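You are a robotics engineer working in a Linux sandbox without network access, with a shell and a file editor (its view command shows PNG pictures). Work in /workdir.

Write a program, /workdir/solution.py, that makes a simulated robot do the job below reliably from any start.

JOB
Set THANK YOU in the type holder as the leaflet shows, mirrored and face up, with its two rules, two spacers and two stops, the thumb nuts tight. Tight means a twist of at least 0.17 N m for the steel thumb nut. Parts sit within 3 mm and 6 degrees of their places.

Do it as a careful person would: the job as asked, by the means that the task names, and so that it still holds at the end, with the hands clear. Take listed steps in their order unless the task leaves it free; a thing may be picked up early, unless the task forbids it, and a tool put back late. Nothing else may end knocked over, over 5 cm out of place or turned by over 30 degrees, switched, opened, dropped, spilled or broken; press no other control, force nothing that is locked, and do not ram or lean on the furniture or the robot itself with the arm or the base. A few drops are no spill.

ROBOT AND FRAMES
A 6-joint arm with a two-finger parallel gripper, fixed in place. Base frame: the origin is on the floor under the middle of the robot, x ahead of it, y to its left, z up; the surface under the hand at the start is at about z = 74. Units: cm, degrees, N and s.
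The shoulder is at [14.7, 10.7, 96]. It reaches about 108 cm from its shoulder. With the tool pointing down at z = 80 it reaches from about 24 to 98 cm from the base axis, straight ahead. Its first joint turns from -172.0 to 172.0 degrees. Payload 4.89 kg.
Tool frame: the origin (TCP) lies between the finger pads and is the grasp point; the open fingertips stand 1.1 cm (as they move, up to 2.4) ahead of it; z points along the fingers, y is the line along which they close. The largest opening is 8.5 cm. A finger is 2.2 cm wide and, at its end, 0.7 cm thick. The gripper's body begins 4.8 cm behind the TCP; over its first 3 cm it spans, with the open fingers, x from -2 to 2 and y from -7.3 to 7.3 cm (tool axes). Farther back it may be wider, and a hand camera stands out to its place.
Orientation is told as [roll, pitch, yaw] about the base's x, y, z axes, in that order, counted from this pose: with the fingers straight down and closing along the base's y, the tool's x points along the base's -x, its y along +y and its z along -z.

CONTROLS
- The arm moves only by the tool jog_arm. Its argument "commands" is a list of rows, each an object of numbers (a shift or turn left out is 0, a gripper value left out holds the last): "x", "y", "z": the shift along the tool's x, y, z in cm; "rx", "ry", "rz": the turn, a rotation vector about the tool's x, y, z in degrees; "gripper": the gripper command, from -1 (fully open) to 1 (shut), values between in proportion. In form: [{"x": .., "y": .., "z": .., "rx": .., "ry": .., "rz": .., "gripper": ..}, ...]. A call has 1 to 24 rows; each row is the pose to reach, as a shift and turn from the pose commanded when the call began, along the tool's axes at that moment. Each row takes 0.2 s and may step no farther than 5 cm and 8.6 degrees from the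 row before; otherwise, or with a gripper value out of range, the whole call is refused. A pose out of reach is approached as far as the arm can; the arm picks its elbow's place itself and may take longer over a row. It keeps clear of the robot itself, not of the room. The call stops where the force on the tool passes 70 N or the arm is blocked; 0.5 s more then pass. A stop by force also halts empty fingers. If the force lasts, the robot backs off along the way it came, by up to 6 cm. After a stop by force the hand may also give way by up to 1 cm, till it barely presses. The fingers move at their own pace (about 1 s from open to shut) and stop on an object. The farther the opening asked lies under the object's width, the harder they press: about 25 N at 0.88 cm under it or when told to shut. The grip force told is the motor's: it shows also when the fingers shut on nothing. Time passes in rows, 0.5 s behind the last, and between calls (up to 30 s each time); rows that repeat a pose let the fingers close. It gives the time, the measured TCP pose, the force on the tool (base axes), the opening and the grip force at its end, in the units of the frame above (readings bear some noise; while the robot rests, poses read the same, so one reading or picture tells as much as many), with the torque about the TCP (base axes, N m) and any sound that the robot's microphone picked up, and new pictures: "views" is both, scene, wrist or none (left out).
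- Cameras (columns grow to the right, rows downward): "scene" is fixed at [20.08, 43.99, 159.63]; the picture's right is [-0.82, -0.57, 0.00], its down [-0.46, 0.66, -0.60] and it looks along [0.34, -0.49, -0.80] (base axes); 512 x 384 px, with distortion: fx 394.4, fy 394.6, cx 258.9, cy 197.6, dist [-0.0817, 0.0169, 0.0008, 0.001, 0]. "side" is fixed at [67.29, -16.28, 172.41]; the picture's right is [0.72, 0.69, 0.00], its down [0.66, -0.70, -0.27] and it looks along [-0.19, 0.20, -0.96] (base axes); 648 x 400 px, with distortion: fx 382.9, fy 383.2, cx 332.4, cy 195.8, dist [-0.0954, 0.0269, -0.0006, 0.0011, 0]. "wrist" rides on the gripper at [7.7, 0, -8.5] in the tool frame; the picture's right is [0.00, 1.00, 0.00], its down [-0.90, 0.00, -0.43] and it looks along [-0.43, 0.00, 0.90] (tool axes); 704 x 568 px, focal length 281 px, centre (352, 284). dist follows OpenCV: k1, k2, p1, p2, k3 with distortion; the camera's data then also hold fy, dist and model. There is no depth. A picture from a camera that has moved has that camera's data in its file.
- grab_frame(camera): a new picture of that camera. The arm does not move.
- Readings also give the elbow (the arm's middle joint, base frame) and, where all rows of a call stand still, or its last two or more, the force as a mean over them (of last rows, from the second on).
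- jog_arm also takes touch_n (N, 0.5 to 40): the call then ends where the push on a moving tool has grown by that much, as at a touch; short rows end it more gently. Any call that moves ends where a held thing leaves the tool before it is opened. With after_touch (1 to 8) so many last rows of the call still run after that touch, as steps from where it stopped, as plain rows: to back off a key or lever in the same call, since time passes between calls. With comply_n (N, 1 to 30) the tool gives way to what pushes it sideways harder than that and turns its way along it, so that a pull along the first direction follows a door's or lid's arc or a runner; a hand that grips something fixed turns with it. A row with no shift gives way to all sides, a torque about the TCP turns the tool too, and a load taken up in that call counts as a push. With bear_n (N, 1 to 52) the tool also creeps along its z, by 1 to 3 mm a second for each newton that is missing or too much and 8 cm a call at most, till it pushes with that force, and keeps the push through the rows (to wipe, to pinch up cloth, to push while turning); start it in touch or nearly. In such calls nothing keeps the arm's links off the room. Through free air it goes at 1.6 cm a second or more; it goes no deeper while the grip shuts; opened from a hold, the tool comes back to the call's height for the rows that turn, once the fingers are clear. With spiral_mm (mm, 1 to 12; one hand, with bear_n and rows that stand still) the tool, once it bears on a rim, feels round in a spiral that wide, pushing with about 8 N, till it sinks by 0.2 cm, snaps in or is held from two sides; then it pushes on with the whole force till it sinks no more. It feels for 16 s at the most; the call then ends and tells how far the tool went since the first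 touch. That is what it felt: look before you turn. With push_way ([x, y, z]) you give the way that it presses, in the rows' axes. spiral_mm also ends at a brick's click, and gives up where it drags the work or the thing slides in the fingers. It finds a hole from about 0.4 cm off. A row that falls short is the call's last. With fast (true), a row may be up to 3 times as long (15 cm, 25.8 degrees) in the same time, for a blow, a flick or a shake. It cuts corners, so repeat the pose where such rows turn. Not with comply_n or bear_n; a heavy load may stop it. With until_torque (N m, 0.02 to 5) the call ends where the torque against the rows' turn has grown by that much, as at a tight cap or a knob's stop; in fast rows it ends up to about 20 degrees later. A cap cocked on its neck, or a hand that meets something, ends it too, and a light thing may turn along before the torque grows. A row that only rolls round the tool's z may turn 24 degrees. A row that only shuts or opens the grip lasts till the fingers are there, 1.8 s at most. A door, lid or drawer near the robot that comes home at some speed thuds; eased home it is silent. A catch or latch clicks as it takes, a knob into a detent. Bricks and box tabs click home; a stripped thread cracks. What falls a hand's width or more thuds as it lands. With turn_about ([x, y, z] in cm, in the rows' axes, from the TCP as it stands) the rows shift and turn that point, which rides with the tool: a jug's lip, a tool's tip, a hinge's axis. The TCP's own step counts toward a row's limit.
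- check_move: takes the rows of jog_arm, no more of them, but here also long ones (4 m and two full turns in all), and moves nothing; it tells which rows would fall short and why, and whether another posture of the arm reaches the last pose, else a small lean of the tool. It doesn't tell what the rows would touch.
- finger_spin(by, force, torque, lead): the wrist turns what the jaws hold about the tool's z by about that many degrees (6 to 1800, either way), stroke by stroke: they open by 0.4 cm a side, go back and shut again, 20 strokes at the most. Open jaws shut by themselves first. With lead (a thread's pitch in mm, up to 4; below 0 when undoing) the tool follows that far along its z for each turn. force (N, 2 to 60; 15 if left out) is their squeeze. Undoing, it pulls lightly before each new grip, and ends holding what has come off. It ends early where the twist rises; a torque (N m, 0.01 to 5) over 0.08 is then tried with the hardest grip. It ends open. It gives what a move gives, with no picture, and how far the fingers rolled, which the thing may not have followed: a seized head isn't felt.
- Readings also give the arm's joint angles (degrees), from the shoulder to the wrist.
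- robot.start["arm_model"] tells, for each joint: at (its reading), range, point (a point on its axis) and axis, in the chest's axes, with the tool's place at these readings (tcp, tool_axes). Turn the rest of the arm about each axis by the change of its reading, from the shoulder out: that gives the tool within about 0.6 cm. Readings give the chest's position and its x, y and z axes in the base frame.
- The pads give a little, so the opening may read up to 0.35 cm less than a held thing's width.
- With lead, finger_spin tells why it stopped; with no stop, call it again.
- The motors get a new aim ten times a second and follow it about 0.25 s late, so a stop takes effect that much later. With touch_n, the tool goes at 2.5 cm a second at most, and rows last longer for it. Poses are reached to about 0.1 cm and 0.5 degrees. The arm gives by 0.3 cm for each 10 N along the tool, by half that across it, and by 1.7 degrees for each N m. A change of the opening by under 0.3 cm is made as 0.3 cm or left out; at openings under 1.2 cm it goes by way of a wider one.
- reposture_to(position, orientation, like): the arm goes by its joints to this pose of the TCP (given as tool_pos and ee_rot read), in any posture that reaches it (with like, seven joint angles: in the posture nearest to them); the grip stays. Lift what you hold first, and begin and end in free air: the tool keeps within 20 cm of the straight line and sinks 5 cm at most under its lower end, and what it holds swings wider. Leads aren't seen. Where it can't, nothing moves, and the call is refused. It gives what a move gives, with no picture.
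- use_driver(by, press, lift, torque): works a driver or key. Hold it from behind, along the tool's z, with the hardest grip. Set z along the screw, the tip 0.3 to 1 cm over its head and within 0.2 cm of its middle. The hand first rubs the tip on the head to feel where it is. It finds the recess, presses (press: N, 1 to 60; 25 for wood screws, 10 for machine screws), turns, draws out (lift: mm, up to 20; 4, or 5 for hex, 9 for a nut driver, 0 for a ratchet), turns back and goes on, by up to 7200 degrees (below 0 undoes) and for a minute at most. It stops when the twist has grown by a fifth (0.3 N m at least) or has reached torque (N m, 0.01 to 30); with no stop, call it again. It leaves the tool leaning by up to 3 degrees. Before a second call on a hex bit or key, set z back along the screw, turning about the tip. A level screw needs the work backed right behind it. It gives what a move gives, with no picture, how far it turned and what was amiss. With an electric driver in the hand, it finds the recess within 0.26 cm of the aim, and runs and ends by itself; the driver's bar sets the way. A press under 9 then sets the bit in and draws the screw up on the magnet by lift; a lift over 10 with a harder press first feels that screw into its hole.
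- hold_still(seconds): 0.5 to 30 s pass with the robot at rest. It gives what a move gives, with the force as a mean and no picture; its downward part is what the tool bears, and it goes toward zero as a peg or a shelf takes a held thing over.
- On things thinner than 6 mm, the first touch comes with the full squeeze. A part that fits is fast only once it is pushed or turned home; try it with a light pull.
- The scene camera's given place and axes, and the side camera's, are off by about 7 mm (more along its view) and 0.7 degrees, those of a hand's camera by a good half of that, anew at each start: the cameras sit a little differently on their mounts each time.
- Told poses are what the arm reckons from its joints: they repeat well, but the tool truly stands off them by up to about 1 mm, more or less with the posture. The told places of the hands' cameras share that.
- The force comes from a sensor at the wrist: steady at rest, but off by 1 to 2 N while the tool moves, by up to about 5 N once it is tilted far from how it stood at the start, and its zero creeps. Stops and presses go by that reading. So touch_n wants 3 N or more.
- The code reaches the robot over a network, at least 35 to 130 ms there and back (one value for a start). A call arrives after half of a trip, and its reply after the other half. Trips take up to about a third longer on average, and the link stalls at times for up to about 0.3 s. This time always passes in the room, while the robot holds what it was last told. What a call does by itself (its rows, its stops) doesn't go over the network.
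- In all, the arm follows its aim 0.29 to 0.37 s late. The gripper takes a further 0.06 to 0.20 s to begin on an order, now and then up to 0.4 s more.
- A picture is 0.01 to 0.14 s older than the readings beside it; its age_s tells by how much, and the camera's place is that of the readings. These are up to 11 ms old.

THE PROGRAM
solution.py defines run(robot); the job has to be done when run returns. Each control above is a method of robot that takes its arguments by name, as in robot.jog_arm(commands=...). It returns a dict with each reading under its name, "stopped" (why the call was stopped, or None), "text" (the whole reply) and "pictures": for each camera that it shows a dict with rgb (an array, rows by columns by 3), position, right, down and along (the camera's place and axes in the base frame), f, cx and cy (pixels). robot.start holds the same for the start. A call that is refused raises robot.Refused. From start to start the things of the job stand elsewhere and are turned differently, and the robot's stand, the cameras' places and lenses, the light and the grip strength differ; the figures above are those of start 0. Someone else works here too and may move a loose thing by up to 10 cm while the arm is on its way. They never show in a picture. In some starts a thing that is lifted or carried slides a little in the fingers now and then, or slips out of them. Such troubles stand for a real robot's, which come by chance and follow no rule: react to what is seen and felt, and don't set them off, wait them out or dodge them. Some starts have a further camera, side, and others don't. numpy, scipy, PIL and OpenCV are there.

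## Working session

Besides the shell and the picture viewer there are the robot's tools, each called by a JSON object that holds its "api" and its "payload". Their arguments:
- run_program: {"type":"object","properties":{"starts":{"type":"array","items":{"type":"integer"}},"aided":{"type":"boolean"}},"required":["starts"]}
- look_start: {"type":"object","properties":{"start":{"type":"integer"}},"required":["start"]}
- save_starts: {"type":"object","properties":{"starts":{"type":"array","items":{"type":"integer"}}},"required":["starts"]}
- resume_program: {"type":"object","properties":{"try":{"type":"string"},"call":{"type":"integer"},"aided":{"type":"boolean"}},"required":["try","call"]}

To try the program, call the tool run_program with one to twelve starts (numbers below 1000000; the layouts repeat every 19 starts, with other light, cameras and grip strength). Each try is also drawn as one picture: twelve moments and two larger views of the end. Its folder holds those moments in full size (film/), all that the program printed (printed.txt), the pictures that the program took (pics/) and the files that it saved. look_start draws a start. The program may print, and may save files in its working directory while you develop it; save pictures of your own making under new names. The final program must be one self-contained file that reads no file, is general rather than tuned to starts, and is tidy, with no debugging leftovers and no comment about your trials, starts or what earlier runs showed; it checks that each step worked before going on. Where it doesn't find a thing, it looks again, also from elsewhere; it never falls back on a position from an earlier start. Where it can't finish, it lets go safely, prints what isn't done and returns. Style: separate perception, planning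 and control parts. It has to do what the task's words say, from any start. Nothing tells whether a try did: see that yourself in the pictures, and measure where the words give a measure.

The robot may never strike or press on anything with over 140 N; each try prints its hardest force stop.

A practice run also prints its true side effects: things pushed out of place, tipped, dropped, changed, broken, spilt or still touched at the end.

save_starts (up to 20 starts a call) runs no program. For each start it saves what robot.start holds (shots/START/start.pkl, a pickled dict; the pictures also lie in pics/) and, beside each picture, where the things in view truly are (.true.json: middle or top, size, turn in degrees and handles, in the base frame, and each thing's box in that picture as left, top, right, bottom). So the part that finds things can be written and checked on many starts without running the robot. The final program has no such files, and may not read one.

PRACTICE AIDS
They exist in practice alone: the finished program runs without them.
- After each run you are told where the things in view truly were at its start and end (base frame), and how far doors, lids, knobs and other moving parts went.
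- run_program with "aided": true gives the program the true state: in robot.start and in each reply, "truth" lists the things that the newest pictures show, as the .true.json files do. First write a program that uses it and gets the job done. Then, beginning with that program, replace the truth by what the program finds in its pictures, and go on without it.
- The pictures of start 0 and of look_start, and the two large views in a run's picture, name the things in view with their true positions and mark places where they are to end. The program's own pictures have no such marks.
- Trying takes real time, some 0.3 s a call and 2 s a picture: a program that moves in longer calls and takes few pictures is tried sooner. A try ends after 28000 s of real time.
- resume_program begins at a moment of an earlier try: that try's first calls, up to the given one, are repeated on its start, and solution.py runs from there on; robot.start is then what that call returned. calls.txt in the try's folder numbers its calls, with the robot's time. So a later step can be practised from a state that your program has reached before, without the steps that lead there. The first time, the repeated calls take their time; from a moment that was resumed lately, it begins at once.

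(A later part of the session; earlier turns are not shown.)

```bash
cd /workdir; cat src/c_vision.py
```

```text
# ======================================================================================
# Perception: pictures and model fitting
# ======================================================================================

class Picture:
    """One picture with its camera. `mount` corrects the camera's told frame."""

    def __init__(self, data, mount=np.eye(4)):
        self.rgb = np.ascontiguousarray(data["rgb"][:, :, :3])
        self.smooth = cv2.GaussianBlur(self.rgb.astype(np.float32), (0, 0), 0.6)
        self.focal = np.array([data["f"], data.get("fy", data["f"])])
        self.centre = np.array([data["cx"], data["cy"]]) - 0.5
        self.distortion = data.get("dist")
        u, _, vt = np.linalg.svd(np.c_[data["right"], data["down"], data["along"]])
        self.told = np.eye(4)
        self.told[:3, :3], self.told[:3, 3] = u @ vt, data["position"]
        self.camera = self.told @ mount
        self.hidden = np.zeros(self.rgb.shape[:2], np.uint8)

    def show_hand(self, hand, opening, margin=3):
        """Note how the hand stood, and hide the gripper."""
        self.hand, self.opening = hand, opening
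        self.hidden = self.cover([(gripper_boxes(opening), hand)], margin)

    @property
    def eye(self):
        return self.camera[:3, 3]

    def lens(self, points):
        """The pixels of points that are given in the camera's frame."""
        p = points[..., :2] / np.maximum(points[..., 2:], 0.3)
        if self.distortion is not None:
            k1, k2, p1, p2, k3 = self.distortion
            p = np.clip(p, -1.5, 1.5)
            x, y = p[..., 0], p[..., 1]
            r = x * x + y * y
            gain = 1 + r * (k1 + r * (k2 + r * k3))
            p = np.stack([x * gain + 2 * p1 * x * y + p2 * (r + 2 * x * x),
                          y * gain + 2 * p2 * x * y + p1 * (r + 2 * y * y)], -1)
        return self.centre + self.focal * p

    def project(self, points):
        return self.lens(apply(inverse(self.camera), points))

    def on_level(self, pixels, z):
        """Where the rays of pixels meet the level z (for a lens without distortion)."""
        p = (np.asarray(pixels, float) - self.centre) / self.focal
        rays = np.concatenate([p, np.ones_like(p[..., :1])], -1) @ self.camera[:3, :3].T
        return self.eye + rays * (z - self.eye[2]) / np.minimum(rays[..., 2:], -1e-3)

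    def cover(self, things, margin=2):
        """A mask of the pixels that things, as (boxes, frame), take up."""
        mask = np.zeros_like(self.hidden)
        for boxes, T in things:
            for box in boxes:
                pixels = np.clip(self.project(apply(T, corners(box))), -2e4, 2e4)
                cv2.fillConvexPoly(mask, cv2.convexHull(np.round(pixels).astype(np.int32)), 1)
        return cv2.dilate(mask, np.ones((2 * margin + 1,) * 2, np.uint8))

    def sample(self, image, pixels, outside=0):
        pixels = pixels.astype(np.float32)
        return cv2.remap(image, pixels[..., 0], pixels[..., 1], cv2.INTER_LINEAR,
                         borderValue=(outside,) * 3)

    def plan_pixels(self, T, half_x, half_y, step):
        """The pixels of a grid in the xy plane of a frame; rows grow with y, columns with x."""
        nx, ny = round(half_x / step), round(half_y / step)
        x, y = np.meshgrid(np.arange(-nx, nx + 1) * step, np.arange(-ny, ny + 1) * step)
        return self.project(apply(T, np.stack([x, y, 0 * x], -1)))


@dataclass
class Sighting:
    """A shape in a picture; place(x) is its frame in the camera's frame for the unknowns x."""
    picture: Picture
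    shape: Shape
    place: callable
    hidden: np.ndarray = None


@dataclass
class Fit:
    x: np.ndarray
    support: float      # the share of the edge points in view that the pictures confirm
    count: int          # how many edge points were in view


def find_edges(sighting, x, reach):
    """Match the shape's visible edge points with steps of colour up to `reach` pixels away."""
    picture, shape, T = sighting.picture, sighting.shape, sighting.place(x)
    hidden = picture.hidden if sighting.hidden is None else sighting.hidden
    at = picture.lens(apply(T, shape.points))
    along = picture.lens(apply(T, shape.points + 0.01 * shape.tangents)) - at
    along /= np.linalg.norm(along, axis=1, keepdims=True) + 1e-12
    across = np.c_[-along[:, 1], along[:, 0]]
    inside = ((at > 4) & (at < np.array(hidden.shape[::-1]) - 5)).all(1)
    index = np.flatnonzero(shape.visible_from(inverse(T)[:3, 3]) & inside)
    index = index[hidden[tuple(np.round(at[index, ::-1]).astype(int).T)] == 0]

    apart = at[index][None] - at[index][:, None]
    crowded = ((np.abs(np.einsum("ijk,ik->ij", apart, across[index])) < 2.5)
               & (np.abs(np.einsum("ijk,ik->ij", apart, along[index])) < 4)
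               & (np.abs(along[index] @ along[index].T) > 0.97)
               & (np.abs(shape.points[index, 2] - shape.points[index, 2:]) > 0.05))
    index = index[~crowded.any(1)]
    if not len(index):
        return index, np.zeros((0, 2)), np.zeros((0, 2)), np.zeros(0)
    at, along, across = at[index], along[index], across[index]

    steps = np.arange(-reach - 1, reach + 1.01, 0.5)
    lines = at[:, None] + steps[None, :, None] * across[:, None]
    profile = sum(picture.sample(picture.smooth, lines + k * along[:, None]) for k in (-1, 0, 1)) / 3
    change = profile[:, 2:] - profile[:, :-2]
    strength = np.linalg.norm(change, axis=2) / (profile.mean(axis=(1, 2))[:, None] + 30)
    lighter = picture.lens(apply(T, shape.points[index] + 0.01 * shape.lighter[index])) - at
    sense = np.sign((lighter * across).sum(1)) * shape.lighter[index].any(1)
    strength[change.sum(2) * sense[:, None] < 0] = 0
    before, middle, after = strength[:, :-2], strength[:, 1:-1], strength[:, 2:]
    nearness = np.exp(-0.5 * (steps[2:-2] / (0.6 * reach)) ** 2)
    score = middle * (middle >= before) * (middle > after) * nearness
    best = np.arange(len(index)), score.argmax(1)
    curvature = np.minimum(before[best] - 2 * middle[best] + after[best], -1e-6)
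    offset = steps[2:-2][best[1]] + 0.25 * (before[best] - after[best]) / curvature
    weight = np.clip((middle[best] - 0.03) / 0.07, 0, 1) * (score[best] > 0)
    return index, at + np.clip(offset, -reach, reach)[:, None] * across, across, weight


def fit(sightings, guess, spread, reaches=(5, 3, 2, 1.5)):
    """Adjust the unknowns, known to about `spread`, till the shapes lie on the pictures' edges."""
    guess, spread = np.array(guess, float), np.array(spread, float)
    x = guess.copy()
    for reach in reaches:
        matches = [find_edges(s, x, reach) for s in sightings]
        weight = np.concatenate([m[3] for m in matches])

        def misfit(values):
            return np.concatenate([
                ((s.picture.lens(apply(s.place(values), s.shape.points[index])) - at) * across).sum(1)
                for s, (index, at, across, _) in zip(sightings, matches)])

        error = misfit(x)
        slopes = np.stack([(misfit(x + d) - error) * 1e3 for d in np.eye(len(x)) * 1e-3], 1)
        step = np.zeros(len(x))
        for scale in np.geomspace(reach, max(0.35, reach / 6), 6):
            trust = weight / (1 + ((error + slopes @ step) / scale) ** 2) ** 2
            normal = slopes.T @ (slopes * trust[:, None]) + np.diag(spread ** -2.0)
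            step = -np.linalg.solve(normal, slopes.T @ (trust * error) + (x - guess) / spread ** 2)
        x = x + step
    confirmed = (np.abs(misfit(x)) < 0.8) & (weight > 0.2)
    return Fit(x, float(confirmed.mean()) if len(confirmed) else 0.0, len(confirmed))


def lying(picture, shape, T, hidden=None):
    """The sighting of a shape near the frame T; the unknowns shift and turn it on the level."""
    to_camera = inverse(picture.camera)
    return Sighting(picture, shape, lambda x: to_camera @ slid(T, x), hidden)


def slid(T, x):
    """The frame T, shifted by x[0], x[1] and turned about the vertical by x[2]."""
    return frame(*(T[:3, 3] + (x[0], x[1], 0)), yaw=x[2]) @ frame(*-T[:3, 3]) @ T


def blueness(rgb):
    """How much bluer than red the pixels are, whatever their brightness."""
    rgb = np.asarray(rgb, np.float32) + 6
    return np.log(rgb[..., 2] / rgb[..., 0])


def guess_holder(picture, centre, half, step, table_z, yaws):
    """The best match of the holder's plan in a square of the table: (score, frame)."""
    pixels = picture.plan_pixels(frame(*centre, table_z + RAIL_Z), half, half, step)
    known = picture.sample(np.float32(picture.hidden == 0), pixels) > 0.5
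    plan = cv2.GaussianBlur(picture.sample(blueness(picture.smooth), pixels), (0, 0), 0.7)
    if known.sum() < 100:
        return 0.0, None
    plan[~known] = np.percentile(plan[known], 20)
    reach = round(14 / step)
    x, y = np.meshgrid(*[np.arange(-reach, reach + 1) * step] * 2)
    best = 0.0, None
    for yaw in yaws:
        points = apply(HOLDER_MIDDLE @ frame(yaw=-yaw), np.stack([x, y, 0 * x], -1))
        model = np.zeros(x.shape, np.float32)
        for box in HOLDER.boxes:
            inside = box_distance(points + (0, 0, 0.1), box) < 0
            model[inside] = np.maximum(model[inside], 1.0 if box[5] == RAIL_Z else 0.5)
        model = cv2.GaussianBlur(model, (0, 0), 0.9)
        near = np.float32(box_distance(points, HOLDER.boxes[0]) < 2.5)
        model = (model - model[near > 0].mean()) * near
        count = near.sum()
        product = cv2.matchTemplate(plan, model, cv2.TM_CCORR)
        mean = cv2.matchTemplate(plan, near, cv2.TM_CCORR) / count
        variance = cv2.matchTemplate(plan * plan, near, cv2.TM_CCORR) / count - mean ** 2
        score = product / np.sqrt((model ** 2).sum() * count * (np.maximum(variance, 0) + 0.005))
        _, top, _, place = cv2.minMaxLoc(score)
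        if top > best[0]:
            middle = centre + (np.array(place) + reach - round(half / step)) * step
            best = top, frame(*middle, table_z, yaw=yaw) @ inverse(HOLDER_MIDDLE)
    return best


def first_estimate(pictures, guesses):
    """The camera's mount and the holder's frame, from where each picture puts the holder."""
    middles = np.array([coordinates(T @ HOLDER_MIDDLE) for T in guesses])
    rows = np.vstack([np.c_[np.eye(2), -p.told[:2, :3]] for p in pictures] + [0.2 * np.eye(5)[2:]])
    x = np.linalg.lstsq(rows, np.r_[middles[:, :2].ravel(), 0, 0, 0], rcond=None)[0]
    yaw = middles[0, 5] + np.mean(wrap(middles[:, 5] - middles[0, 5]))
    return frame(*x[2:]), frame(*x[:2], middles[0, 2], yaw=yaw) @ inverse(HOLDER_MIDDLE)


def calibrate(pictures, mount, holder):
    """The mount and the holder's frame that fit all pictures best, and the fit's support."""
    def moved(x):
        return holder @ HOLDER_MIDDLE @ frame(*x[6:9], yaw=x[9]) @ inverse(HOLDER_MIDDLE)

    sightings = [Sighting(p, HOLDER, lambda x, p=p: inverse(p.told @ frame(*x[:6])) @ moved(x))
                 for p in pictures]
    result = fit(sightings, np.r_[coordinates(mount), 0, 0, 0, 0], [0.5] * 6 + [2, 2, 0.5, 5],
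                 (8, 6, 4, 3, 2, 1.5, 1.5))
    return frame(*result.x[:6]), moved(result.x), result.support
```

```bash
cd /workdir; cat src/d_finding.py
```

```text
# ======================================================================================
# Perception: finding the parts and the leaflets
# ======================================================================================

def disc(radius):
    return cv2.getStructuringElement(cv2.MORPH_ELLIPSE, (2 * round(radius) + 1,) * 2)


class Pattern:
    """The tops of some kinds as two-tone pictures, each (kind, outline, bright polygons)."""

    FINE = 0.02

    def __init__(self, tops, level, spacing, turn_step):
        self.kinds = [top[0] for top in tops]
        self.level = level
        self.turns = np.arange(0, max(kind.period for kind in self.kinds), turn_step)
        half = np.abs(np.concatenate([top[1] for top in tops])).max(0)
        axes = [np.arange(-(h // s), h // s + 1) * s for h, s in zip(half, spacing)]
        self.points = np.stack(np.meshgrid(*axes), -1).reshape(-1, 2)
        self.masks = np.float32([self._paint([outline]) > 0.6 for _, outline, _ in tops]).T
        tones = np.float32([self._paint(bright) for _, _, bright in tops]).T
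        tones = (tones - (tones * self.masks).sum(0) / self.masks.sum(0)) * self.masks
        self.tones = tones / np.linalg.norm(tones, axis=0)

    def _paint(self, polygons):
        canvas = np.zeros((601, 601), np.float32)
        cv2.fillPoly(canvas, [np.int32(np.round(np.array(p) / self.FINE)) + 300 for p in polygons], 1)
        columns, rows = np.int32(np.round(self.points / self.FINE)).T + 300
        return cv2.GaussianBlur(canvas, (0, 0), 0.08 / self.FINE)[rows, columns]

    def match(self, plan, seeds, step, noise):
        """The best correlation at each seed of a plan, with its kind's number and its turn."""
        best = np.zeros((len(seeds), 3))
        count = self.masks.sum(0)
        for turn in self.turns:
            x, y = np.float32(frame(yaw=turn)[:2, :2] @ self.points.T / step)
            patches = cv2.remap(plan, seeds[:, :1] + x, seeds[:, 1:] + y, cv2.INTER_LINEAR)
            spread = (patches * patches) @ self.masks - (patches @ self.masks) ** 2 / count
            scores = patches @ self.tones / np.sqrt(np.maximum(spread, 0) + count * noise ** 2)
            better = scores.max(1) > best[:, 0]
            best[better] = np.c_[scores.max(1), scores.argmax(1), np.full(len(seeds), turn)][better]
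        return best


def rectangle(kind, margin=0.0):
    x, y = kind.length / 2 + margin, kind.width / 2 + margin
    return [(-x, -y), (x, -y), (x, y), (-x, y)]


LETTER_TOPS = Pattern([(k, rectangle(k, -0.1), GLYPHS[k.name]) for k in LETTERS.values()],
                      TYPE_HIGH, (0.14, 0.14), 8)
RULE_TOP = Pattern([(RULE, rectangle(RULE, -0.1), [STRIPE])], TYPE_HIGH, (0.6, 0.12), 1.5)
STOP_TOP = Pattern([(STOP, rectangle(STOP, 1.0), [rectangle(STOP, 1.2), rectangle(STOP, 0.15)])],
                   STOP_FLAT, (0.45, 0.35), 8)
SPACER_TOP = Pattern([(SPACER, rectangle(SPACER, 0.5), [rectangle(SPACER)])],
                     SPACER.height, (0.2, 0.2), 10)
NUT_TOP = Pattern([(NUT, arc(0, 0, 1.6), [arc(0, 0, NUT_RADIUS)])], NUT.height, (0.2, 0.2), 10)


class Table:
    """The table top, with its colour in the wrist camera, the holder and the leaflets."""

    def __init__(self, holder, picture):
        self.holder = holder
        self.leaflets = []
        pixels = picture.plan_pixels(self.middle, 22, 14, 0.5)
        known = picture.sample(np.float32(picture.hidden == 0), pixels) > 0.99
        self.colour = np.median(picture.sample(picture.smooth, pixels)[known], axis=0)

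    @property
    def middle(self):
        return self.holder @ HOLDER_MIDDLE

    @property
    def z(self):
        return self.holder[2, 3]

    @property
    def fixtures(self):
        return [(HOLDER.boxes, self.holder)] + self.leaflets

    def on_holder(self, part):
        points = apply(inverse(self.holder) @ part.frame, part.kind.shape.surface)
        return box_distance(points, (*HOLDER.boxes[0][:4], -9, 9)).min() < -0.4

    def tones(self, picture):
        """How much lighter and how much bluer than the table the pixels are, as logarithms."""
        ratio = np.log((picture.smooth + 6) / (self.colour + 6))
        return ratio.mean(2), ratio[..., 2] - ratio[..., 0]

    def bare(self, picture):
        """A mask of the pixels that show the table, in light or shade."""
        light, blue = self.tones(picture)
        return np.uint8((np.abs(blue) < 0.14) & (light > -0.75) & (picture.hidden == 0))

    def metal(self, picture, name):
        """A mask of the pixels that have the colour of an upward face of a metal."""
        light, blue = self.tones(picture)
        light -= np.median(light[self.bare(picture) > 0])
        if name == "brass":
            face = (light < -0.6) | (light > cv2.blur(light, (31, 31)) + 0.3)
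            return (blue < -0.25) | (face & (blue < 0.12))
        if name == "steel":
            return (blue > 0.12) & (blue < 0.42) & (light > -0.15)
        return (blue > 0.18) & (blue < 0.48) & (light < -0.55)

    def find_leaflets(self, pictures):
        """Leaflets stand on the wide patches behind the holder where no picture shows the table."""
        step, half_x, half_y, strip = 0.25, 64, 9, self.middle @ frame(0, 19)
        bare = seen = 0
        for picture in pictures:
            pixels = picture.plan_pixels(strip, half_x, half_y, step)
            bare += picture.sample(np.float32(cv2.erode(self.bare(picture), disc(2))), pixels)
            seen += picture.sample(np.float32(picture.hidden == 0), pixels)
        solid = cv2.morphologyEx(np.uint8((seen > 0.5) & (bare < 0.5)), cv2.MORPH_CLOSE, disc(2))
        labels, count = ndimage.label(cv2.morphologyEx(solid, cv2.MORPH_OPEN, np.ones((17, 17))))
        self.leaflets = []
        for label in range(1, count + 1):
            columns = np.flatnonzero((labels == label).any(0))
            front = (labels == label).argmax(0)[columns]
            if len(columns) * step > 8 and np.median(front) > 0:
                x, y = columns * step - half_x, front * step - half_y
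                turn = np.median(np.arctan2(y[20:] - y[:-20], x[20:] - x[:-20]))
                turn = np.clip((turn + math.atan(np.polyfit(x, y, 1)[0])) / 2, -0.15, 0.15)
                foot = frame(x.mean(), np.median(y), roll=LEAFLET_SLOPE, yaw=math.degrees(turn))
                board = (x[0] - x.mean(), x[-1] - x.mean(), 0, LEAFLET_LENGTH, -0.3, 0)
                self.leaflets.append(([board], strip @ foot))


def find_parts(picture, table, centre, half, hidden):
    """The upright parts that stand on a square of the table."""
    step = 0.12
    light, blue = table.tones(picture)
    brass = (blue < -0.2) | (light < -0.6) | ((light > cv2.blur(light, (31, 31)) + 0.3) & (blue < 0.05))
    dark, steel = (light < -0.4) & (blue > 0), (light > -0.4) & (blue > 0.12)
    pixels = picture.plan_pixels(frame(*centre, table.z + 2), half, half, 2 * step)
    covered = picture.sample(np.float32((table.bare(picture) | hidden) == 0), pixels) > 0.5
    vast = cv2.morphologyEx(np.uint8(covered), cv2.MORPH_OPEN, disc(3.5 / (2 * step)))
    found = []
    for pattern, image, colour, radius, noise in (
            (RULE_TOP, light, brass, 0.45, 0.08), (LETTER_TOPS, light, brass, 0.55, 0.08),
            (STOP_TOP, light, dark, 0.9, 0.08), (SPACER_TOP, blue, steel, 0.6, 0.03),
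            (NUT_TOP, blue, steel, 0.6, 0.03)):
        pixels = picture.plan_pixels(frame(*centre, table.z + pattern.level), half, half, step)
        mask = np.uint8(picture.sample(np.float32(colour & (hidden == 0)), pixels) > 0.5)
        mask = cv2.morphologyEx(mask, cv2.MORPH_CLOSE, disc(0.45 / step))
        mask = cv2.erode(mask, disc(radius / step)) > cv2.resize(vast, mask.shape)
        seeds = np.float32(np.argwhere(mask)[:30000, ::-1])
        if not len(seeds):
            continue
        scores, numbers, turns = pattern.match(picture.sample(image, pixels), seeds, step, noise).T
        places = np.c_[centre + (seeds - round(half / step)) * step, np.full(len(seeds), table.z)]
        while scores.max() > 0.55:
            best = scores.argmax()
            kind, T = pattern.kinds[int(numbers[best])], frame(*places[best], yaw=turns[best])
            for guess in [T, T @ frame(yaw=180)] if kind is STOP else [T]:
                part = settle(picture, Part(kind, guess), hidden)
                part.quality *= scores[best]
                found.append(part)
            scores[box_distance(apply(inverse(T), places), kind.box) < 0.5] = 0
    parts, taken = [], np.zeros_like(hidden)
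    for part in sorted(found, key=lambda part: -part.quality - 0.3 * (part.kind is RULE)):
        if part.quality > 0.5 and share(picture, part, taken) < 0.3 and not table.on_holder(part):
            parts.append(part)
            taken |= picture.cover([part.solid], 0)
    return parts


def share(picture, part, mask):
    """How much of the part's top lies on a mask."""
    top = picture.project(apply(part.frame, part.kind.shape.surface))
    return float(picture.sample(np.float32(mask), top[None]).mean())


def range_of(picture, T):
    """The distance of a place from the camera, counted longer the more it is seen aslant."""
    offset = picture.eye - T[:3, 3]
    return offset @ offset / offset[2]


def settle(picture, part, hidden):
    """The part, slid on its level till its edges fit the picture."""
    kind, T = part.kind, part.frame
    scale = picture.focal[0] / np.linalg.norm(picture.eye - T[:3, 3])
    coarse = (0.8 * scale, 0.6 * scale, 0.5 * scale) if kind.length > 5 else ()
    result = fit([lying(picture, kind.shape, T, hidden)], (0, 0, 0), (1, 1, 8), coarse + (4, 3, 2, 1.5))
    T = slid(T, result.x)
    in_view = share(picture, Part(kind, T), hidden == 0)
    wholeness = min(1.0, in_view + 0.2) if kind.length > 5 else in_view ** 2
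    return Part(kind, T, result.support * wholeness, range_of(picture, T))


def find_clutter(picture, table, centre, half, hidden):
    """The places on a square of the table where something unknown lies."""
    step = 0.2
    pixels = picture.plan_pixels(frame(*centre, table.z + 1.5), half, half, step)
    unknown = picture.sample(np.float32((table.bare(picture) | hidden) == 0), pixels) > 0.5
    unknown = cv2.morphologyEx(np.uint8(unknown), cv2.MORPH_OPEN, disc(0.5 / step))
    return centre + (np.argwhere(unknown[::2, ::2])[:, ::-1] * 2 - round(half / step)) * step


class Scene:
    """What is known to be on the table: loose parts, parts that are set, and unknown things."""

    def __init__(self, table):
        self.table = table
        self.loose, self.set = [], []
        self.clutter = np.zeros((0, 2))

    def mask(self, picture, parts, margin=1):
        return picture.hidden | picture.cover(self.table.fixtures + [p.solid for p in parts], margin)

    def update(self, picture, centre, half):
        """Take in what a picture shows of a square of the table."""
        table, hidden = self.table, self.mask(picture, self.set)
        found = find_parts(picture, table, centre, half, hidden)
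        bare = table.bare(picture) > hidden

        def gone(part):
            away = range_of(picture, part.frame)
            if away < 25 and np.abs(part.frame[:2, 3] - centre).max() < half - part.kind.length / 2 - 1:
                return share(picture, part, hidden == 0) > 0.9 or share(picture, part, bare) > 0.6
            return away < 42 and share(picture, part, bare) > 0.8

        self.loose = [part for part in self.loose if not gone(part)]
        for part in found:
            rivals = [other for other in self.loose if other.overlaps(part)]
            if all(part.supersedes(other) for other in rivals):
                self.loose = [other for other in self.loose if other not in rivals] + [part]
        hidden = self.mask(picture, self.set + self.loose, margin=4)
        self.clutter = find_clutter(picture, table, centre, half, hidden)

    def nearest(self, part):
        """The newest sighting of a part, which may have been moved."""
        parts = [other for other in self.loose
                 if other.kind is part.kind and distance(other.frame, part.frame) < 13]
        if not parts:
            raise Trouble(f"the {part.kind.name} is no longer where it was")
        return min(parts, key=lambda other: distance(other.frame, part.frame))


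# ======================================================================================
# Perception: a part that lies anyhow, as after a fall
# ======================================================================================

VIEW_DIRECTIONS = Rotation.create_group("I").apply(np.array([1, 2, 7]) / math.sqrt(54))


class Evidence:
    """What a picture tells of a lost part: where its metal shows, and how edges run there."""

    def __init__(self, picture, scene, kind):
        table = scene.table
        self.picture = picture
        self.known = picture.hidden | picture.cover(
            table.leaflets + [part.solid for part in scene.set + scene.loose], 2)
        self.metal = np.where(table.metal(picture, kind.metal), 1, -1).astype(np.float32)
        self.metal[(self.known > 0) & ((self.metal > 0) | (picture.hidden > 0))] = 0
        image = np.log(picture.smooth + 20)
        x, y = cv2.Sobel(image, -1, 1, 0) / 8, cv2.Sobel(image, -1, 0, 1) / 8
        strength = (x * x + y * y).sum(2) + 0.04 ** 2
        self.grain = np.dstack([(y * y - x * x).sum(2), (-2 * x * y).sum(2)]) / strength[..., None]
        self.grain[picture.hidden > 0] = 0
        self.grain[self.known > 0] *= 0.5

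    def blur(self, pixels):
        self.maps = np.dstack([cv2.GaussianBlur(self.grain, (0, 0), pixels) * (1 + pixels / 1.5),
                               cv2.GaussianBlur(self.metal, (0, 0), pixels)])


def suspects(evidence, table, centre, half, step=0.4):
    """Points over a square of the table that show unexplained metal in the pictures."""
    across = np.arange(-half, half + step / 2, step)
    levels = [2.0] if len(evidence) == 1 else np.arange(0.4, 11, step)
    grid = np.stack(np.meshgrid(centre[0] + across, centre[1] + across, table.z + np.array(levels)), -1)
    grid = grid.reshape(len(across), -1, 3)
    votes = np.array([e.picture.sample(e.metal, e.picture.project(grid)) for e in evidence])
    return grid[(votes.mean(0) > 0.35) & (votes.min(0) > -0.5)]


class PoseSearch:
    """Climbs from many random poses of a part to those that several pictures agree on."""

    def __init__(self, kind, evidence, table):
        self.kind, self.evidence, self.table = kind, evidence, table
        self.random = np.random.default_rng(0)
        shape, middle = kind.shape, kind.middle[:3, 3]
        every = max(1, len(shape.points) // 70)
        self.points, self.tangents = shape.points[::every] - middle, shape.tangents[::every]
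        self.visible = np.array([shape.visible_from(middle + 20 * way)[::every] for way in VIEW_DIRECTIONS])
        faces, self.normals = shape.faces()
        self.faces, self.corners = faces - middle, corners(kind.box) - middle

    def score(self, turns, places):
        """How well poses, as rotation matrices and places of the middle, explain the pictures."""
        total = 0
        upward = np.maximum(turns[:, 2] @ self.normals.T - 0.3, 0)
        for view in self.evidence:
            picture, to_camera = view.picture, inverse(view.picture.camera)
            turn, place = (to_camera[:3, :3] @ turns).transpose(0, 2, 1), apply(to_camera, places)[:, None]
            at = picture.lens(self.points @ turn + place)
            along = picture.lens((self.points + 0.05 * self.tangents) @ turn + place) - at
            angle = 2 * np.arctan2(along[..., 1], along[..., 0])
            grain = picture.sample(view.maps, at)
            match = grain[..., 0] * np.cos(angle) + grain[..., 1] * np.sin(angle)
            toward = np.einsum("nij,ni->nj", turns, picture.eye - places)
            visible = self.visible[(toward @ VIEW_DIRECTIONS.T).argmax(1)]
            metal = picture.sample(view.maps, picture.lens(self.faces @ turn + place))[..., 2]
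            total += 2 * ((match - 0.2) * visible).mean(1) + (metal * upward).sum(1) / upward.sum(1)
        return total / len(self.evidence)

    def above_table(self, turns, places):
        depth = (turns[:, 2] @ self.corners.T).min(1) if self.kind is not NUT else -0.65
        return np.c_[places[:, :2], np.maximum(places[:, 2], self.table.z - depth)]

    def best(self, seeds, starts=6000, climbers=200, tries=12):
        """The frames of the part that score best, from seeds on or in it."""
        random = self.random
        lean = random.normal(size=(starts, 2)) * random.choice((0, 0.35), (starts, 1))
        turns = (Rotation.from_rotvec(np.c_[lean, random.uniform(-np.pi, np.pi, starts)]).as_matrix()
                 @ np.array(QUARTER_TURNS)[random.integers(24, size=starts), :3, :3])
        places = random.choice(seeds, starts) + random.normal((0, 0, -0.6), 0.4, (starts, 3))
        turns, places = turns[None], self.above_table(turns, places)[None]
        for size in np.geomspace(0.6, 0.06, 14):
            for view in self.evidence:
                view.blur(1 + 5 * size)
            scores = self.score(turns.reshape(-1, 3, 3), places.reshape(-1, 3)).reshape(len(turns), -1)
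            order = np.argsort(-scores.max(0))[:climbers]
            chosen = scores.argmax(0)[order], order
            turn, place = turns[chosen], places[chosen]
            steps = random.normal(size=(tries, len(order), 6)) * size * (random.random((tries, len(order), 6)) < 0.5)
            steps[0] = 0
            nudge = steps[..., 3:].reshape(-1, 3) / np.hypot(self.corners[0], np.roll(self.corners[0], 1))[[2, 0, 1]]
            turns = turn @ Rotation.from_rotvec(nudge).as_matrix().reshape(tries, -1, 3, 3)
            places = place + steps[..., :3]
            places = self.above_table(turns.reshape(-1, 3, 3), places.reshape(-1, 3)).reshape(places.shape)
        return [frame(*p) @ turned(R) @ inverse(self.kind.middle) for R, p in zip(turn, place)]


def refine(kind, T, evidence):
    """The part near the frame T, fitted to the edges in all pictures."""
    middle = T @ kind.middle

    def moved(x):
        return middle @ frame(*x) @ inverse(kind.middle)

    sightings = [Sighting(e.picture, kind.shape, lambda x, e=e: inverse(e.picture.camera) @ moved(x))
                 for e in evidence]
    result = fit(sightings, np.zeros(6), (0.3, 0.3, 0.3, 6, 6, 6), (6, 3.5, 2))
    return Part(kind, moved(result.x), result.support, 15.0), result.count


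def locate(kind, evidence, table, centre):
    """The part that lies near a place, however it is turned, or None."""
    seeds = suspects(evidence, table, centre, 3.5 + kind.length / 3)
    if len(seeds) < 5:
        return None
    search = PoseSearch(kind, evidence, table)
    rough = search.best(seeds)[0]
    options = []
    for turn in QUARTER_TURNS:
        T = rough @ kind.middle @ turn @ inverse(kind.middle)
        if np.abs(np.abs(turn[:3, :3] @ search.corners[0]) - np.abs(search.corners[0])).max() < 0.45:
            options.append(refine(kind, T, evidence))
    return max(options, key=lambda option: (option[0].quality - 0.5) * option[1])[0]


# ======================================================================================
# Perception: close measurements over the holder
# ======================================================================================

def measure_holder(picture, holder, parts):
    """The holder as this picture shows it, which cancels the camera's and the arm's errors."""
    hidden = picture.hidden | picture.cover([part.solid for part in parts], 3)
    to_camera = inverse(picture.camera)
    sighting = Sighting(picture, HOLDER, lambda x: to_camera @ holder @ frame(*x[:3], yaw=x[3]), hidden)
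    result = fit([sighting], np.zeros(4), (0.1, 0.1, 0.05, 0.2), (4, 3, 2, 1.5))
    return holder @ frame(*result.x[:3], yaw=result.x[3]) if result.support > 0.5 else holder


def measure_part(picture, kind, T, spread, hidden):
    """The part near the frame T; `spread` tells how it may be shifted and turned about its top."""
    top = frame(z=kind.height)
    seen = inverse(picture.camera) @ T @ top
    sighting = Sighting(picture, kind.shape, lambda x: seen @ frame(*x) @ inverse(top), hidden)
    result = fit([sighting], np.zeros(6), spread, (6, 4, 3, 2, 1.5))
    return Part(kind, T @ top @ frame(*result.x) @ inverse(top), result.support * (result.count > 20))


def measure_held(picture, kind, held):
    """The part in the fingers, where it can only slide and turn along the pads."""
    hidden = picture.cover([(finger_boxes(picture.opening), picture.hand)], 0)
    spread = (0.3, 0.1, 0.3, 0.1, 5, 0.1)
    best = measure_part(picture, kind, picture.hand @ held, spread, hidden)
    if best.quality < 0.8:
        pads = frame(z=0.6 - finger_reach(picture.opening))
        for x, z, pitch in itertools.product((0, -0.4, 0.4), (0, -0.5), (0, -12, 12)):
            guess = picture.hand @ pads @ frame(x, 0, z, pitch=pitch) @ inverse(pads) @ held
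            part = measure_part(picture, kind, guess, spread, hidden)
            if part.quality > best.quality + 0.05:
                best = part
    return best
```

```bash
cd /workdir; cat src/e_kinematics.py src/f_planning.py src/g_arm.py
```

```text
# ======================================================================================
# Planning: what the arm reaches
# ======================================================================================

HAND_TO_TOOL = np.diag([-1.0, 1.0, -1.0, 1.0])


class Kinematics:
    """The arm's chain of joints, as the robot describes it at the start."""

    def __init__(self, start):
        model = start["arm_model"]
        chest = np.eye(4)
        chest[:3, :3], chest[:3, 3] = np.transpose(start["chest axes"]), start["chest position"]
        self.moving = [i for i, axis in enumerate(model["axis"]) if any(axis)]
        self.home = np.array(model["at"], float)[self.moving]
        self.limits = np.array(model["range"], float)[self.moving]
        self.points = apply(chest, model["point"])[self.moving]
        self.axes = (np.array(model["axis"]) @ chest[:3, :3].T)[self.moving]
        self.axes /= np.linalg.norm(self.axes, axis=1, keepdims=True)
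        self.hand = frame(*start["tool_pos"], *start["ee_rot"])
        self.column = self.points[0, :2]
        self.margins = np.array([5.0, 5.0, 12.0, 5.0, 5.0, 6.0])

    def bearing(self, point):
        """The direction of a point as seen from the first joint."""
        return math.degrees(math.atan2(point[1] - self.column[1], point[0] - self.column[0]))

    def radius(self, point):
        return math.dist(point[:2], self.column)

    def _forward(self, joints):
        turns = Rotation.from_rotvec(self.axes * np.radians(joints - self.home)[:, None]).as_matrix()
        T, points, axes = np.eye(4), [], []
        for turn, point, axis in zip(turns, self.points, self.axes):
            points.append(apply(T, point))
            axes.append(T[:3, :3] @ axis)
            step = np.eye(4)
            step[:3, :3], step[:3, 3] = turn, point - turn @ point
            T = T @ step
        T = T @ self.hand
        return T, np.c_[np.cross(axes, T[:3, 3] - points), 30 * np.array(axes)].T

    def joints(self, hand):
        """The joint angles that put the hand at a frame with room to spare, or None."""
        swing = wrap(self.bearing(hand[:3, 3]) - self.bearing(self.hand[:3, 3]))
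        joints = self.home + (swing, 0, 0, 0, 0, swing - yaw_of(hand) + yaw_of(self.hand))
        for _ in range(25):
            T, slopes = self._forward(joints)
            turn = Rotation.from_matrix(hand[:3, :3] @ T[:3, :3].T).as_rotvec()
            error = np.r_[hand[:3, 3] - T[:3, 3], 30 * turn]
            if np.abs(error).max() < 0.05:
                joints[-1] = wrap(joints[-1])
                inside = np.minimum(joints - self.limits[:, 0], self.limits[:, 1] - joints)
                return joints if (inside >= self.margins).all() else None
            step = np.degrees(np.linalg.solve(slopes.T @ slopes + 0.5 * np.eye(6), slopes.T @ error))
            joints = joints + step * min(1.0, 20 / np.abs(step).max())
        return None

    def _polar(self, hand, joints):
        """Radius, bearing, height and angles; the yaw counts on as the wrist is wound."""
        place, change = coordinates(hand), joints - self.home
        rough = yaw_of(self.hand) + change[0] - change[-1]
        return np.r_[self.radius(place), self.bearing(place), place[2:5], rough + wrap(place[5] - rough)]

    def path(self, hand, joints, waypoints, shift):
        """Frames from the hand through waypoints, swinging round the column, `shift` apart."""
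        path, last = [], self._polar(hand, joints)
        for T in waypoints:
            reached = self.joints(T)
            joints = joints if reached is None else reached
            change = self._polar(T, joints) - last
            swing = math.radians(change[1]) * max(last[0], last[0] + change[0])
            turn = math.hypot(np.abs(change[3:5]).sum(), change[5])
            count = math.ceil(max(0.1, math.hypot(change[0], change[2], swing) / shift, turn / 8.0))
            for _ in range(count):
                last = last + change / count
                path.append(frame(*self.column + last[0] * frame(yaw=last[1])[:2, 0], *last[2:]))
        return path


# ======================================================================================
# Planning: the steps, grasps and ways
# ======================================================================================

@dataclass(eq=False)
class Step:
    """A part of a kind is to stand at `place`, in the holder's frame."""
    kind: Kind
    place: np.ndarray

    def __str__(self):
        return f"{self.kind.name} on the {'first' if self.place[1, 3] > 0 else 'second'} line's side"

    @property
    def in_line(self):
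        return self.kind not in (STOP, NUT, RULE)


def leaflet_steps():
    steps = []
    for side, text in ((1, "THANK"), (-1, " YOU ")):
        x = -BEVEL
        for sign in text:
            kind = LETTERS.get(sign, SPACER)
            steps.append(Step(kind, frame(x - kind.length / 2, side * LINE_Y, FLOOR_Z)))
            x -= kind.length
    for kind, x, y, z in ((STOP, STUD_X - STOP_HOLE, LINE_Y, FLOOR_Z),
                          (NUT, STUD_X, LINE_Y, FLOOR_Z + STOP_FLAT), (RULE, SLOT_X / 2, RULE_Y, FLOOR_Z)):
        steps += [Step(kind, frame(x, side * y, z)) for side in (1, -1)]
    return steps


def carry_height(kind):
    """How high over the table a part is carried: above all else, even if it hangs askew."""
    return 4.0 + 0.1 * kind.length


@dataclass
class Grip:
    """A way to hold a part: the hand in the part's frame, and the width between the pads."""
    hand: np.ndarray
    span: float
    cost: float
    final: bool     # whether the part can be set in the holder with this grip


def grip(kind, x, tip, turn=0, pitch=0, cost=0.0, final=False):
    """The grip at x along the part, with the fingers' lowest corner `tip` over its underside."""
    span = kind.length if turn % 180 else kind.width
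    height = tip + 0.6 * math.cos(math.radians(pitch)) + FINGER_HALF * abs(math.sin(math.radians(pitch)))
    hand = frame(x, 0, height, pitch=pitch, yaw=turn) @ frame(z=finger_reach(span) - 0.6)
    return Grip(hand, span, cost + abs(pitch) / 10, final)


def grips(kind):
    """Grips to set a part with, which spare rails and neighbours, and grips just to move it."""
    over_rails = RAIL_Z - FLOOR_Z + 0.1
    inside = min(0.0, kind.length / 2 - FINGER_HALF - 0.15)
    if kind is STOP:
        final, moving = [grip(kind, 1.7, 0.6, final=True)], [(1.7, 0), (0.6, 0), (0, 90)]
    elif kind is NUT:
        final, moving = [grip(kind, 0, 0.3, final=True)], [(0, 0)]
    elif kind is RULE:
        final = [grip(kind, x, over_rails, cost=abs(x), final=True) for x in (0, -1, 1)]
        moving = [(0, 0), (-2, 0), (2, 0)]
    else:
        final = [grip(kind, inside, over_rails, turn, cost=turn / 180, final=True) for turn in (0, 180)]
        moving = [(0, 0), (0, 90), (-0.7, 0), (0.7, 0)]
    return final + [grip(kind, x, tip, turn + flip, pitch, 5 + tip + abs(x) / 2)
                    for x, turn in moving for flip in (0, 180) for pitch in (0, -10, 10, -20, 20, -32, 32)
                    for tip in (0.35, over_rails, RAIL_Z + 0.15)
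                    if tip < (0.5 if kind is STOP and x < 1 else kind.height - 0.5)]


@dataclass
class Grasp:
    grip: Grip
    hand: np.ndarray
    opening: float

    @property
    def hover(self):
        return raised(self.hand, 8.0)


class Planner:
    """Finds poses and ways for the hand that the arm reaches and that touch nothing."""

    def __init__(self, kinematics, scene):
        self.kinematics, self.scene, self.table = kinematics, scene, scene.table

    def _leaflet_points(self):
        return [apply(T, lid_points(boxes[0], 1.0) + (0, 0, 0.6)) for boxes, T in self.table.leaflets]

    def _obstacles(self, near, without=None):
        """Points on top of everything around a place."""
        scene, table = self.scene, self.table
        points = np.concatenate(
            [apply(table.holder, HOLDER.surface), *self._leaflet_points(),
             np.c_[scene.clutter, np.full(len(scene.clutter), table.z + 2.6)]]
            + [apply(p.frame, p.kind.shape.surface) for p in scene.loose + scene.set if p is not without])
        away = np.linalg.norm(points[:, :2] - near[:2, 3], axis=1)
        return points[away < 10 + points[:, 2] - table.z]

    @staticmethod
    def _clearance(hand, boxes, points):
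        local = apply(inverse(hand), points)
        return min(box_distance(local, box).min(initial=9.0) for box in boxes)

    def _fit_in(self, hand, span, points):
        """The best opening for the fingers at a pose, and a cost for being close to things."""
        shut = self._clearance(hand, hand_boxes(span), points)
        options = []
        for extra, cost in ((1.7, 0.0), (0.8, 0.7)):
            room = min(shut, self._clearance(hand, finger_boxes(span + extra), points))
            options.append((cost + 8 * max(0.0, 0.4 - room) if room > 0.03 else math.inf, span + extra))
        return min(options)

    def grasp(self, part, hand_now):
        """The best grasp of a part, or None."""
        points = self._obstacles(part.frame, without=part)
        turns = np.arange(0, 360, max(part.kind.period, 15))
        options = []
        for way, turn in itertools.product(grips(part.kind), turns):
            hand = part.frame @ frame(yaw=turn) @ way.hand
            options.append((way.cost + abs(wrap(yaw_of(hand) - yaw_of(hand_now))) / 360, way, hand))
        best, lowest = None, math.inf
        for cost, way, hand in sorted(options, key=lambda option: option[0]):
            if cost >= lowest:
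                break
            closeness, opening = self._fit_in(hand, way.span, points)
            grasp = Grasp(way, hand, opening)
            if cost + closeness < lowest and self.reaches(grasp.hand, grasp.hover):
                best, lowest = grasp, cost + closeness
        return best

    def reaches(self, *hands):
        return all(self.kinematics.joints(hand) is not None for hand in hands)

    def free_places(self, kind, held, hand_now):
        """Frames on bare table near the holder where a held part can be put down, best first."""
        places = [self.table.middle @ frame(x, y) for x in range(-32, 33, 4) for y in range(-28, 5, 4)]
        for place in sorted(places, key=lambda T: distance(T, hand_now) + distance(T, self.table.middle)):
            points = self._obstacles(place)
            room = np.linalg.norm(points[:, :2] - place[:2, 3], axis=1).min(initial=99)
            if room < max(kind.length / 2 + 2, 4.5):
                continue
            for turn in (0, 45, -45, 90, -90):
                T = place @ frame(yaw=turn)
                if self.reaches(T @ inverse(held), raised(T, 8) @ inverse(held)):
                    yield T
                    break

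    def route(self, hand, joints, goal, shift):
        """A path to a goal above the parts; it bends toward the user to pass the leaflets."""
        def before_leaflets(T):
            back = max(0.0, apply(inverse(self.table.middle), T[:3, 3])[1])
            return frame(*-back * self.table.middle[:3, 1]) @ T

        points = np.concatenate(self._leaflet_points() + [np.zeros((0, 3))])
        boxes = hand_boxes(5.0)
        best, widest = None, -math.inf
        for via in ([], [before_leaflets(hand)], [before_leaflets(goal)],
                    [before_leaflets(hand), before_leaflets(goal)]):
            path = self.kinematics.path(hand, joints, via + [goal], shift)
            room = min(self._clearance(T, boxes, points) for T in path)
            if room > widest + 0.2:
                best, widest = path, room
            if room > 1.0:
                break
        if widest < -0.3:
            raise Trouble("a leaflet is in the way")
        return best

    def view(self, point, height, yaw, pitch=0.0):
        """The hand's frame with the camera over a point, or as near to that as is free."""
        points = np.concatenate(self._leaflet_points() + [np.zeros((0, 3))])
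        return viewpoint(self.kinematics, (*point[:2], self.table.z + height), yaw, pitch,
                         lambda T: self._clearance(T, hand_boxes(FULL_OPENING), points) > 1.5)


def viewpoint(kinematics, eye, yaw, pitch, free=lambda T: True):
    """The hand's frame that puts the camera at a point, drawn toward mid-reach if need be."""
    outward = frame(yaw=kinematics.bearing(eye))[:3, 0] * np.sign(kinematics.radius(eye) - 50)
    for back, turn in itertools.product(range(0, 40, 2), (0, 25, -25)):
        T = frame(*eye - back * outward, pitch=pitch, yaw=yaw + turn) @ frame(*-CAMERA_IN_HAND)
        if kinematics.joints(T) is not None and free(T):
            return T
    raise Trouble("a viewpoint is out of reach")


# ======================================================================================
# Control: the arm
# ======================================================================================

class Arm:
    """Moves of the hand frame, always reckoned from the measured pose."""

    FREE_SHIFT, CARRY_SHIFT = 4.6, 2.0

    def __init__(self, robot):
        self.robot = robot
        self.kinematics = Kinematics(robot.start)
        self.mount = np.eye(4)
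        self.span = None
        self._read(robot.start)

    def _read(self, reply):
        self.hand = frame(*reply["tool_pos"], *reply["ee_rot"])
        self.joints = np.array(reply["joint angles"], float)[self.kinematics.moving]
        self.opening = float(np.clip(reply["opening"], 0, FULL_OPENING))
        self.stopped = reply["stopped"] or ""

    def _rows(self, frames, opening):
        rows = []
        for T in frames:
            step = HAND_TO_TOOL @ inverse(self.hand) @ T @ HAND_TO_TOOL
            turn = Rotation.from_matrix(step[:3, :3]).as_rotvec(degrees=True)
            row = dict(zip(("x", "y", "z", "rx", "ry", "rz"), map(float, np.r_[step[:3, 3], turn])))
            if opening is not None:
                row["gripper"] = float(np.clip(1 - 2 * opening / FULL_OPENING, -1, 1))
            rows.append(row)
        return rows

    def jog(self, frames, opening=None, **options):
        """Run through frames; tells whether the arm was stopped on the way."""
        for first in range(0, len(frames), 22):
            rows = self._rows(frames[first:first + 22], opening)
            self._read(self.robot.jog_arm(commands=rows, **options))
            if self.span and ("left the tool" in self.stopped or self.opening < self.span - 0.7):
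                self.span = None
                raise Slipped("the part slipped out of the fingers")
            if self.stopped:
                return True
        return False

    def follow(self, path, opening=None):
        """Run along a path through free air and come to rest."""
        if self.jog(path + path[-1:], opening):
            raise Trouble("the arm was stopped on its way")

    def move(self, *waypoints, opening=None):
        shift = self.CARRY_SHIFT if self.span else self.FREE_SHIFT
        self.follow(self.kinematics.path(self.hand, self.joints, waypoints, shift), opening)

    def rise(self, height):
        self.move(raised(self.hand, max(0.0, height)))

    def feel(self, shift, force, step=0.2):
        """Shift the hand in a straight line till it meets a force; tells whether it did."""
        count = math.ceil(np.linalg.norm(shift) / step + 1e-6)
        path = [frame(*np.multiply(shift, (i + 1) / count)) @ self.hand for i in range(count)]
        return self.jog(path, touch_n=force)

    def aim(self, goal, tolerance):
        """Come down on a pose, anew till the scatter of the motors leaves the hand close to it."""
        self.move(raised(goal, 0.5), goal)
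        for _ in range(7):
            if distance(self.hand, goal) < tolerance:
                return
            self.follow([raised(goal, height) for height in (0.6, 0.6, 0.4, 0.2, 0)])

    def grip(self, span):
        """Shut the fingers; tells whether they hold something of about that width."""
        self.jog([self.hand], opening=0.0)
        if abs(self.opening - span) < 0.4:
            self.span = span
        return self.span is not None

    def open(self, opening):
        self.span = None
        self.jog([self.hand], opening)

    def spin(self, angle, torque):
        """Turn a nut between the fingers; returns the twist that stopped it, or 0."""
        lead = math.copysign(THREAD_PITCH, angle)
        self._read(self.robot.finger_spin(by=angle, force=15, torque=torque, lead=lead))
        told = re.search(r"([0-9.]+) N m", self.stopped)
        return torque if "torque asked for" in self.stopped else float(told.group(1)) if told else 0.0

    def look(self):
        """A wrist picture, with the gripper masked."""
        picture = Picture(self.robot.grab_frame(camera="wrist")["pictures"]["wrist"], self.mount)
        picture.show_hand(self.hand, self.opening, margin=3 if self.mount[:3, 3].any() else 16)
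        return picture
```

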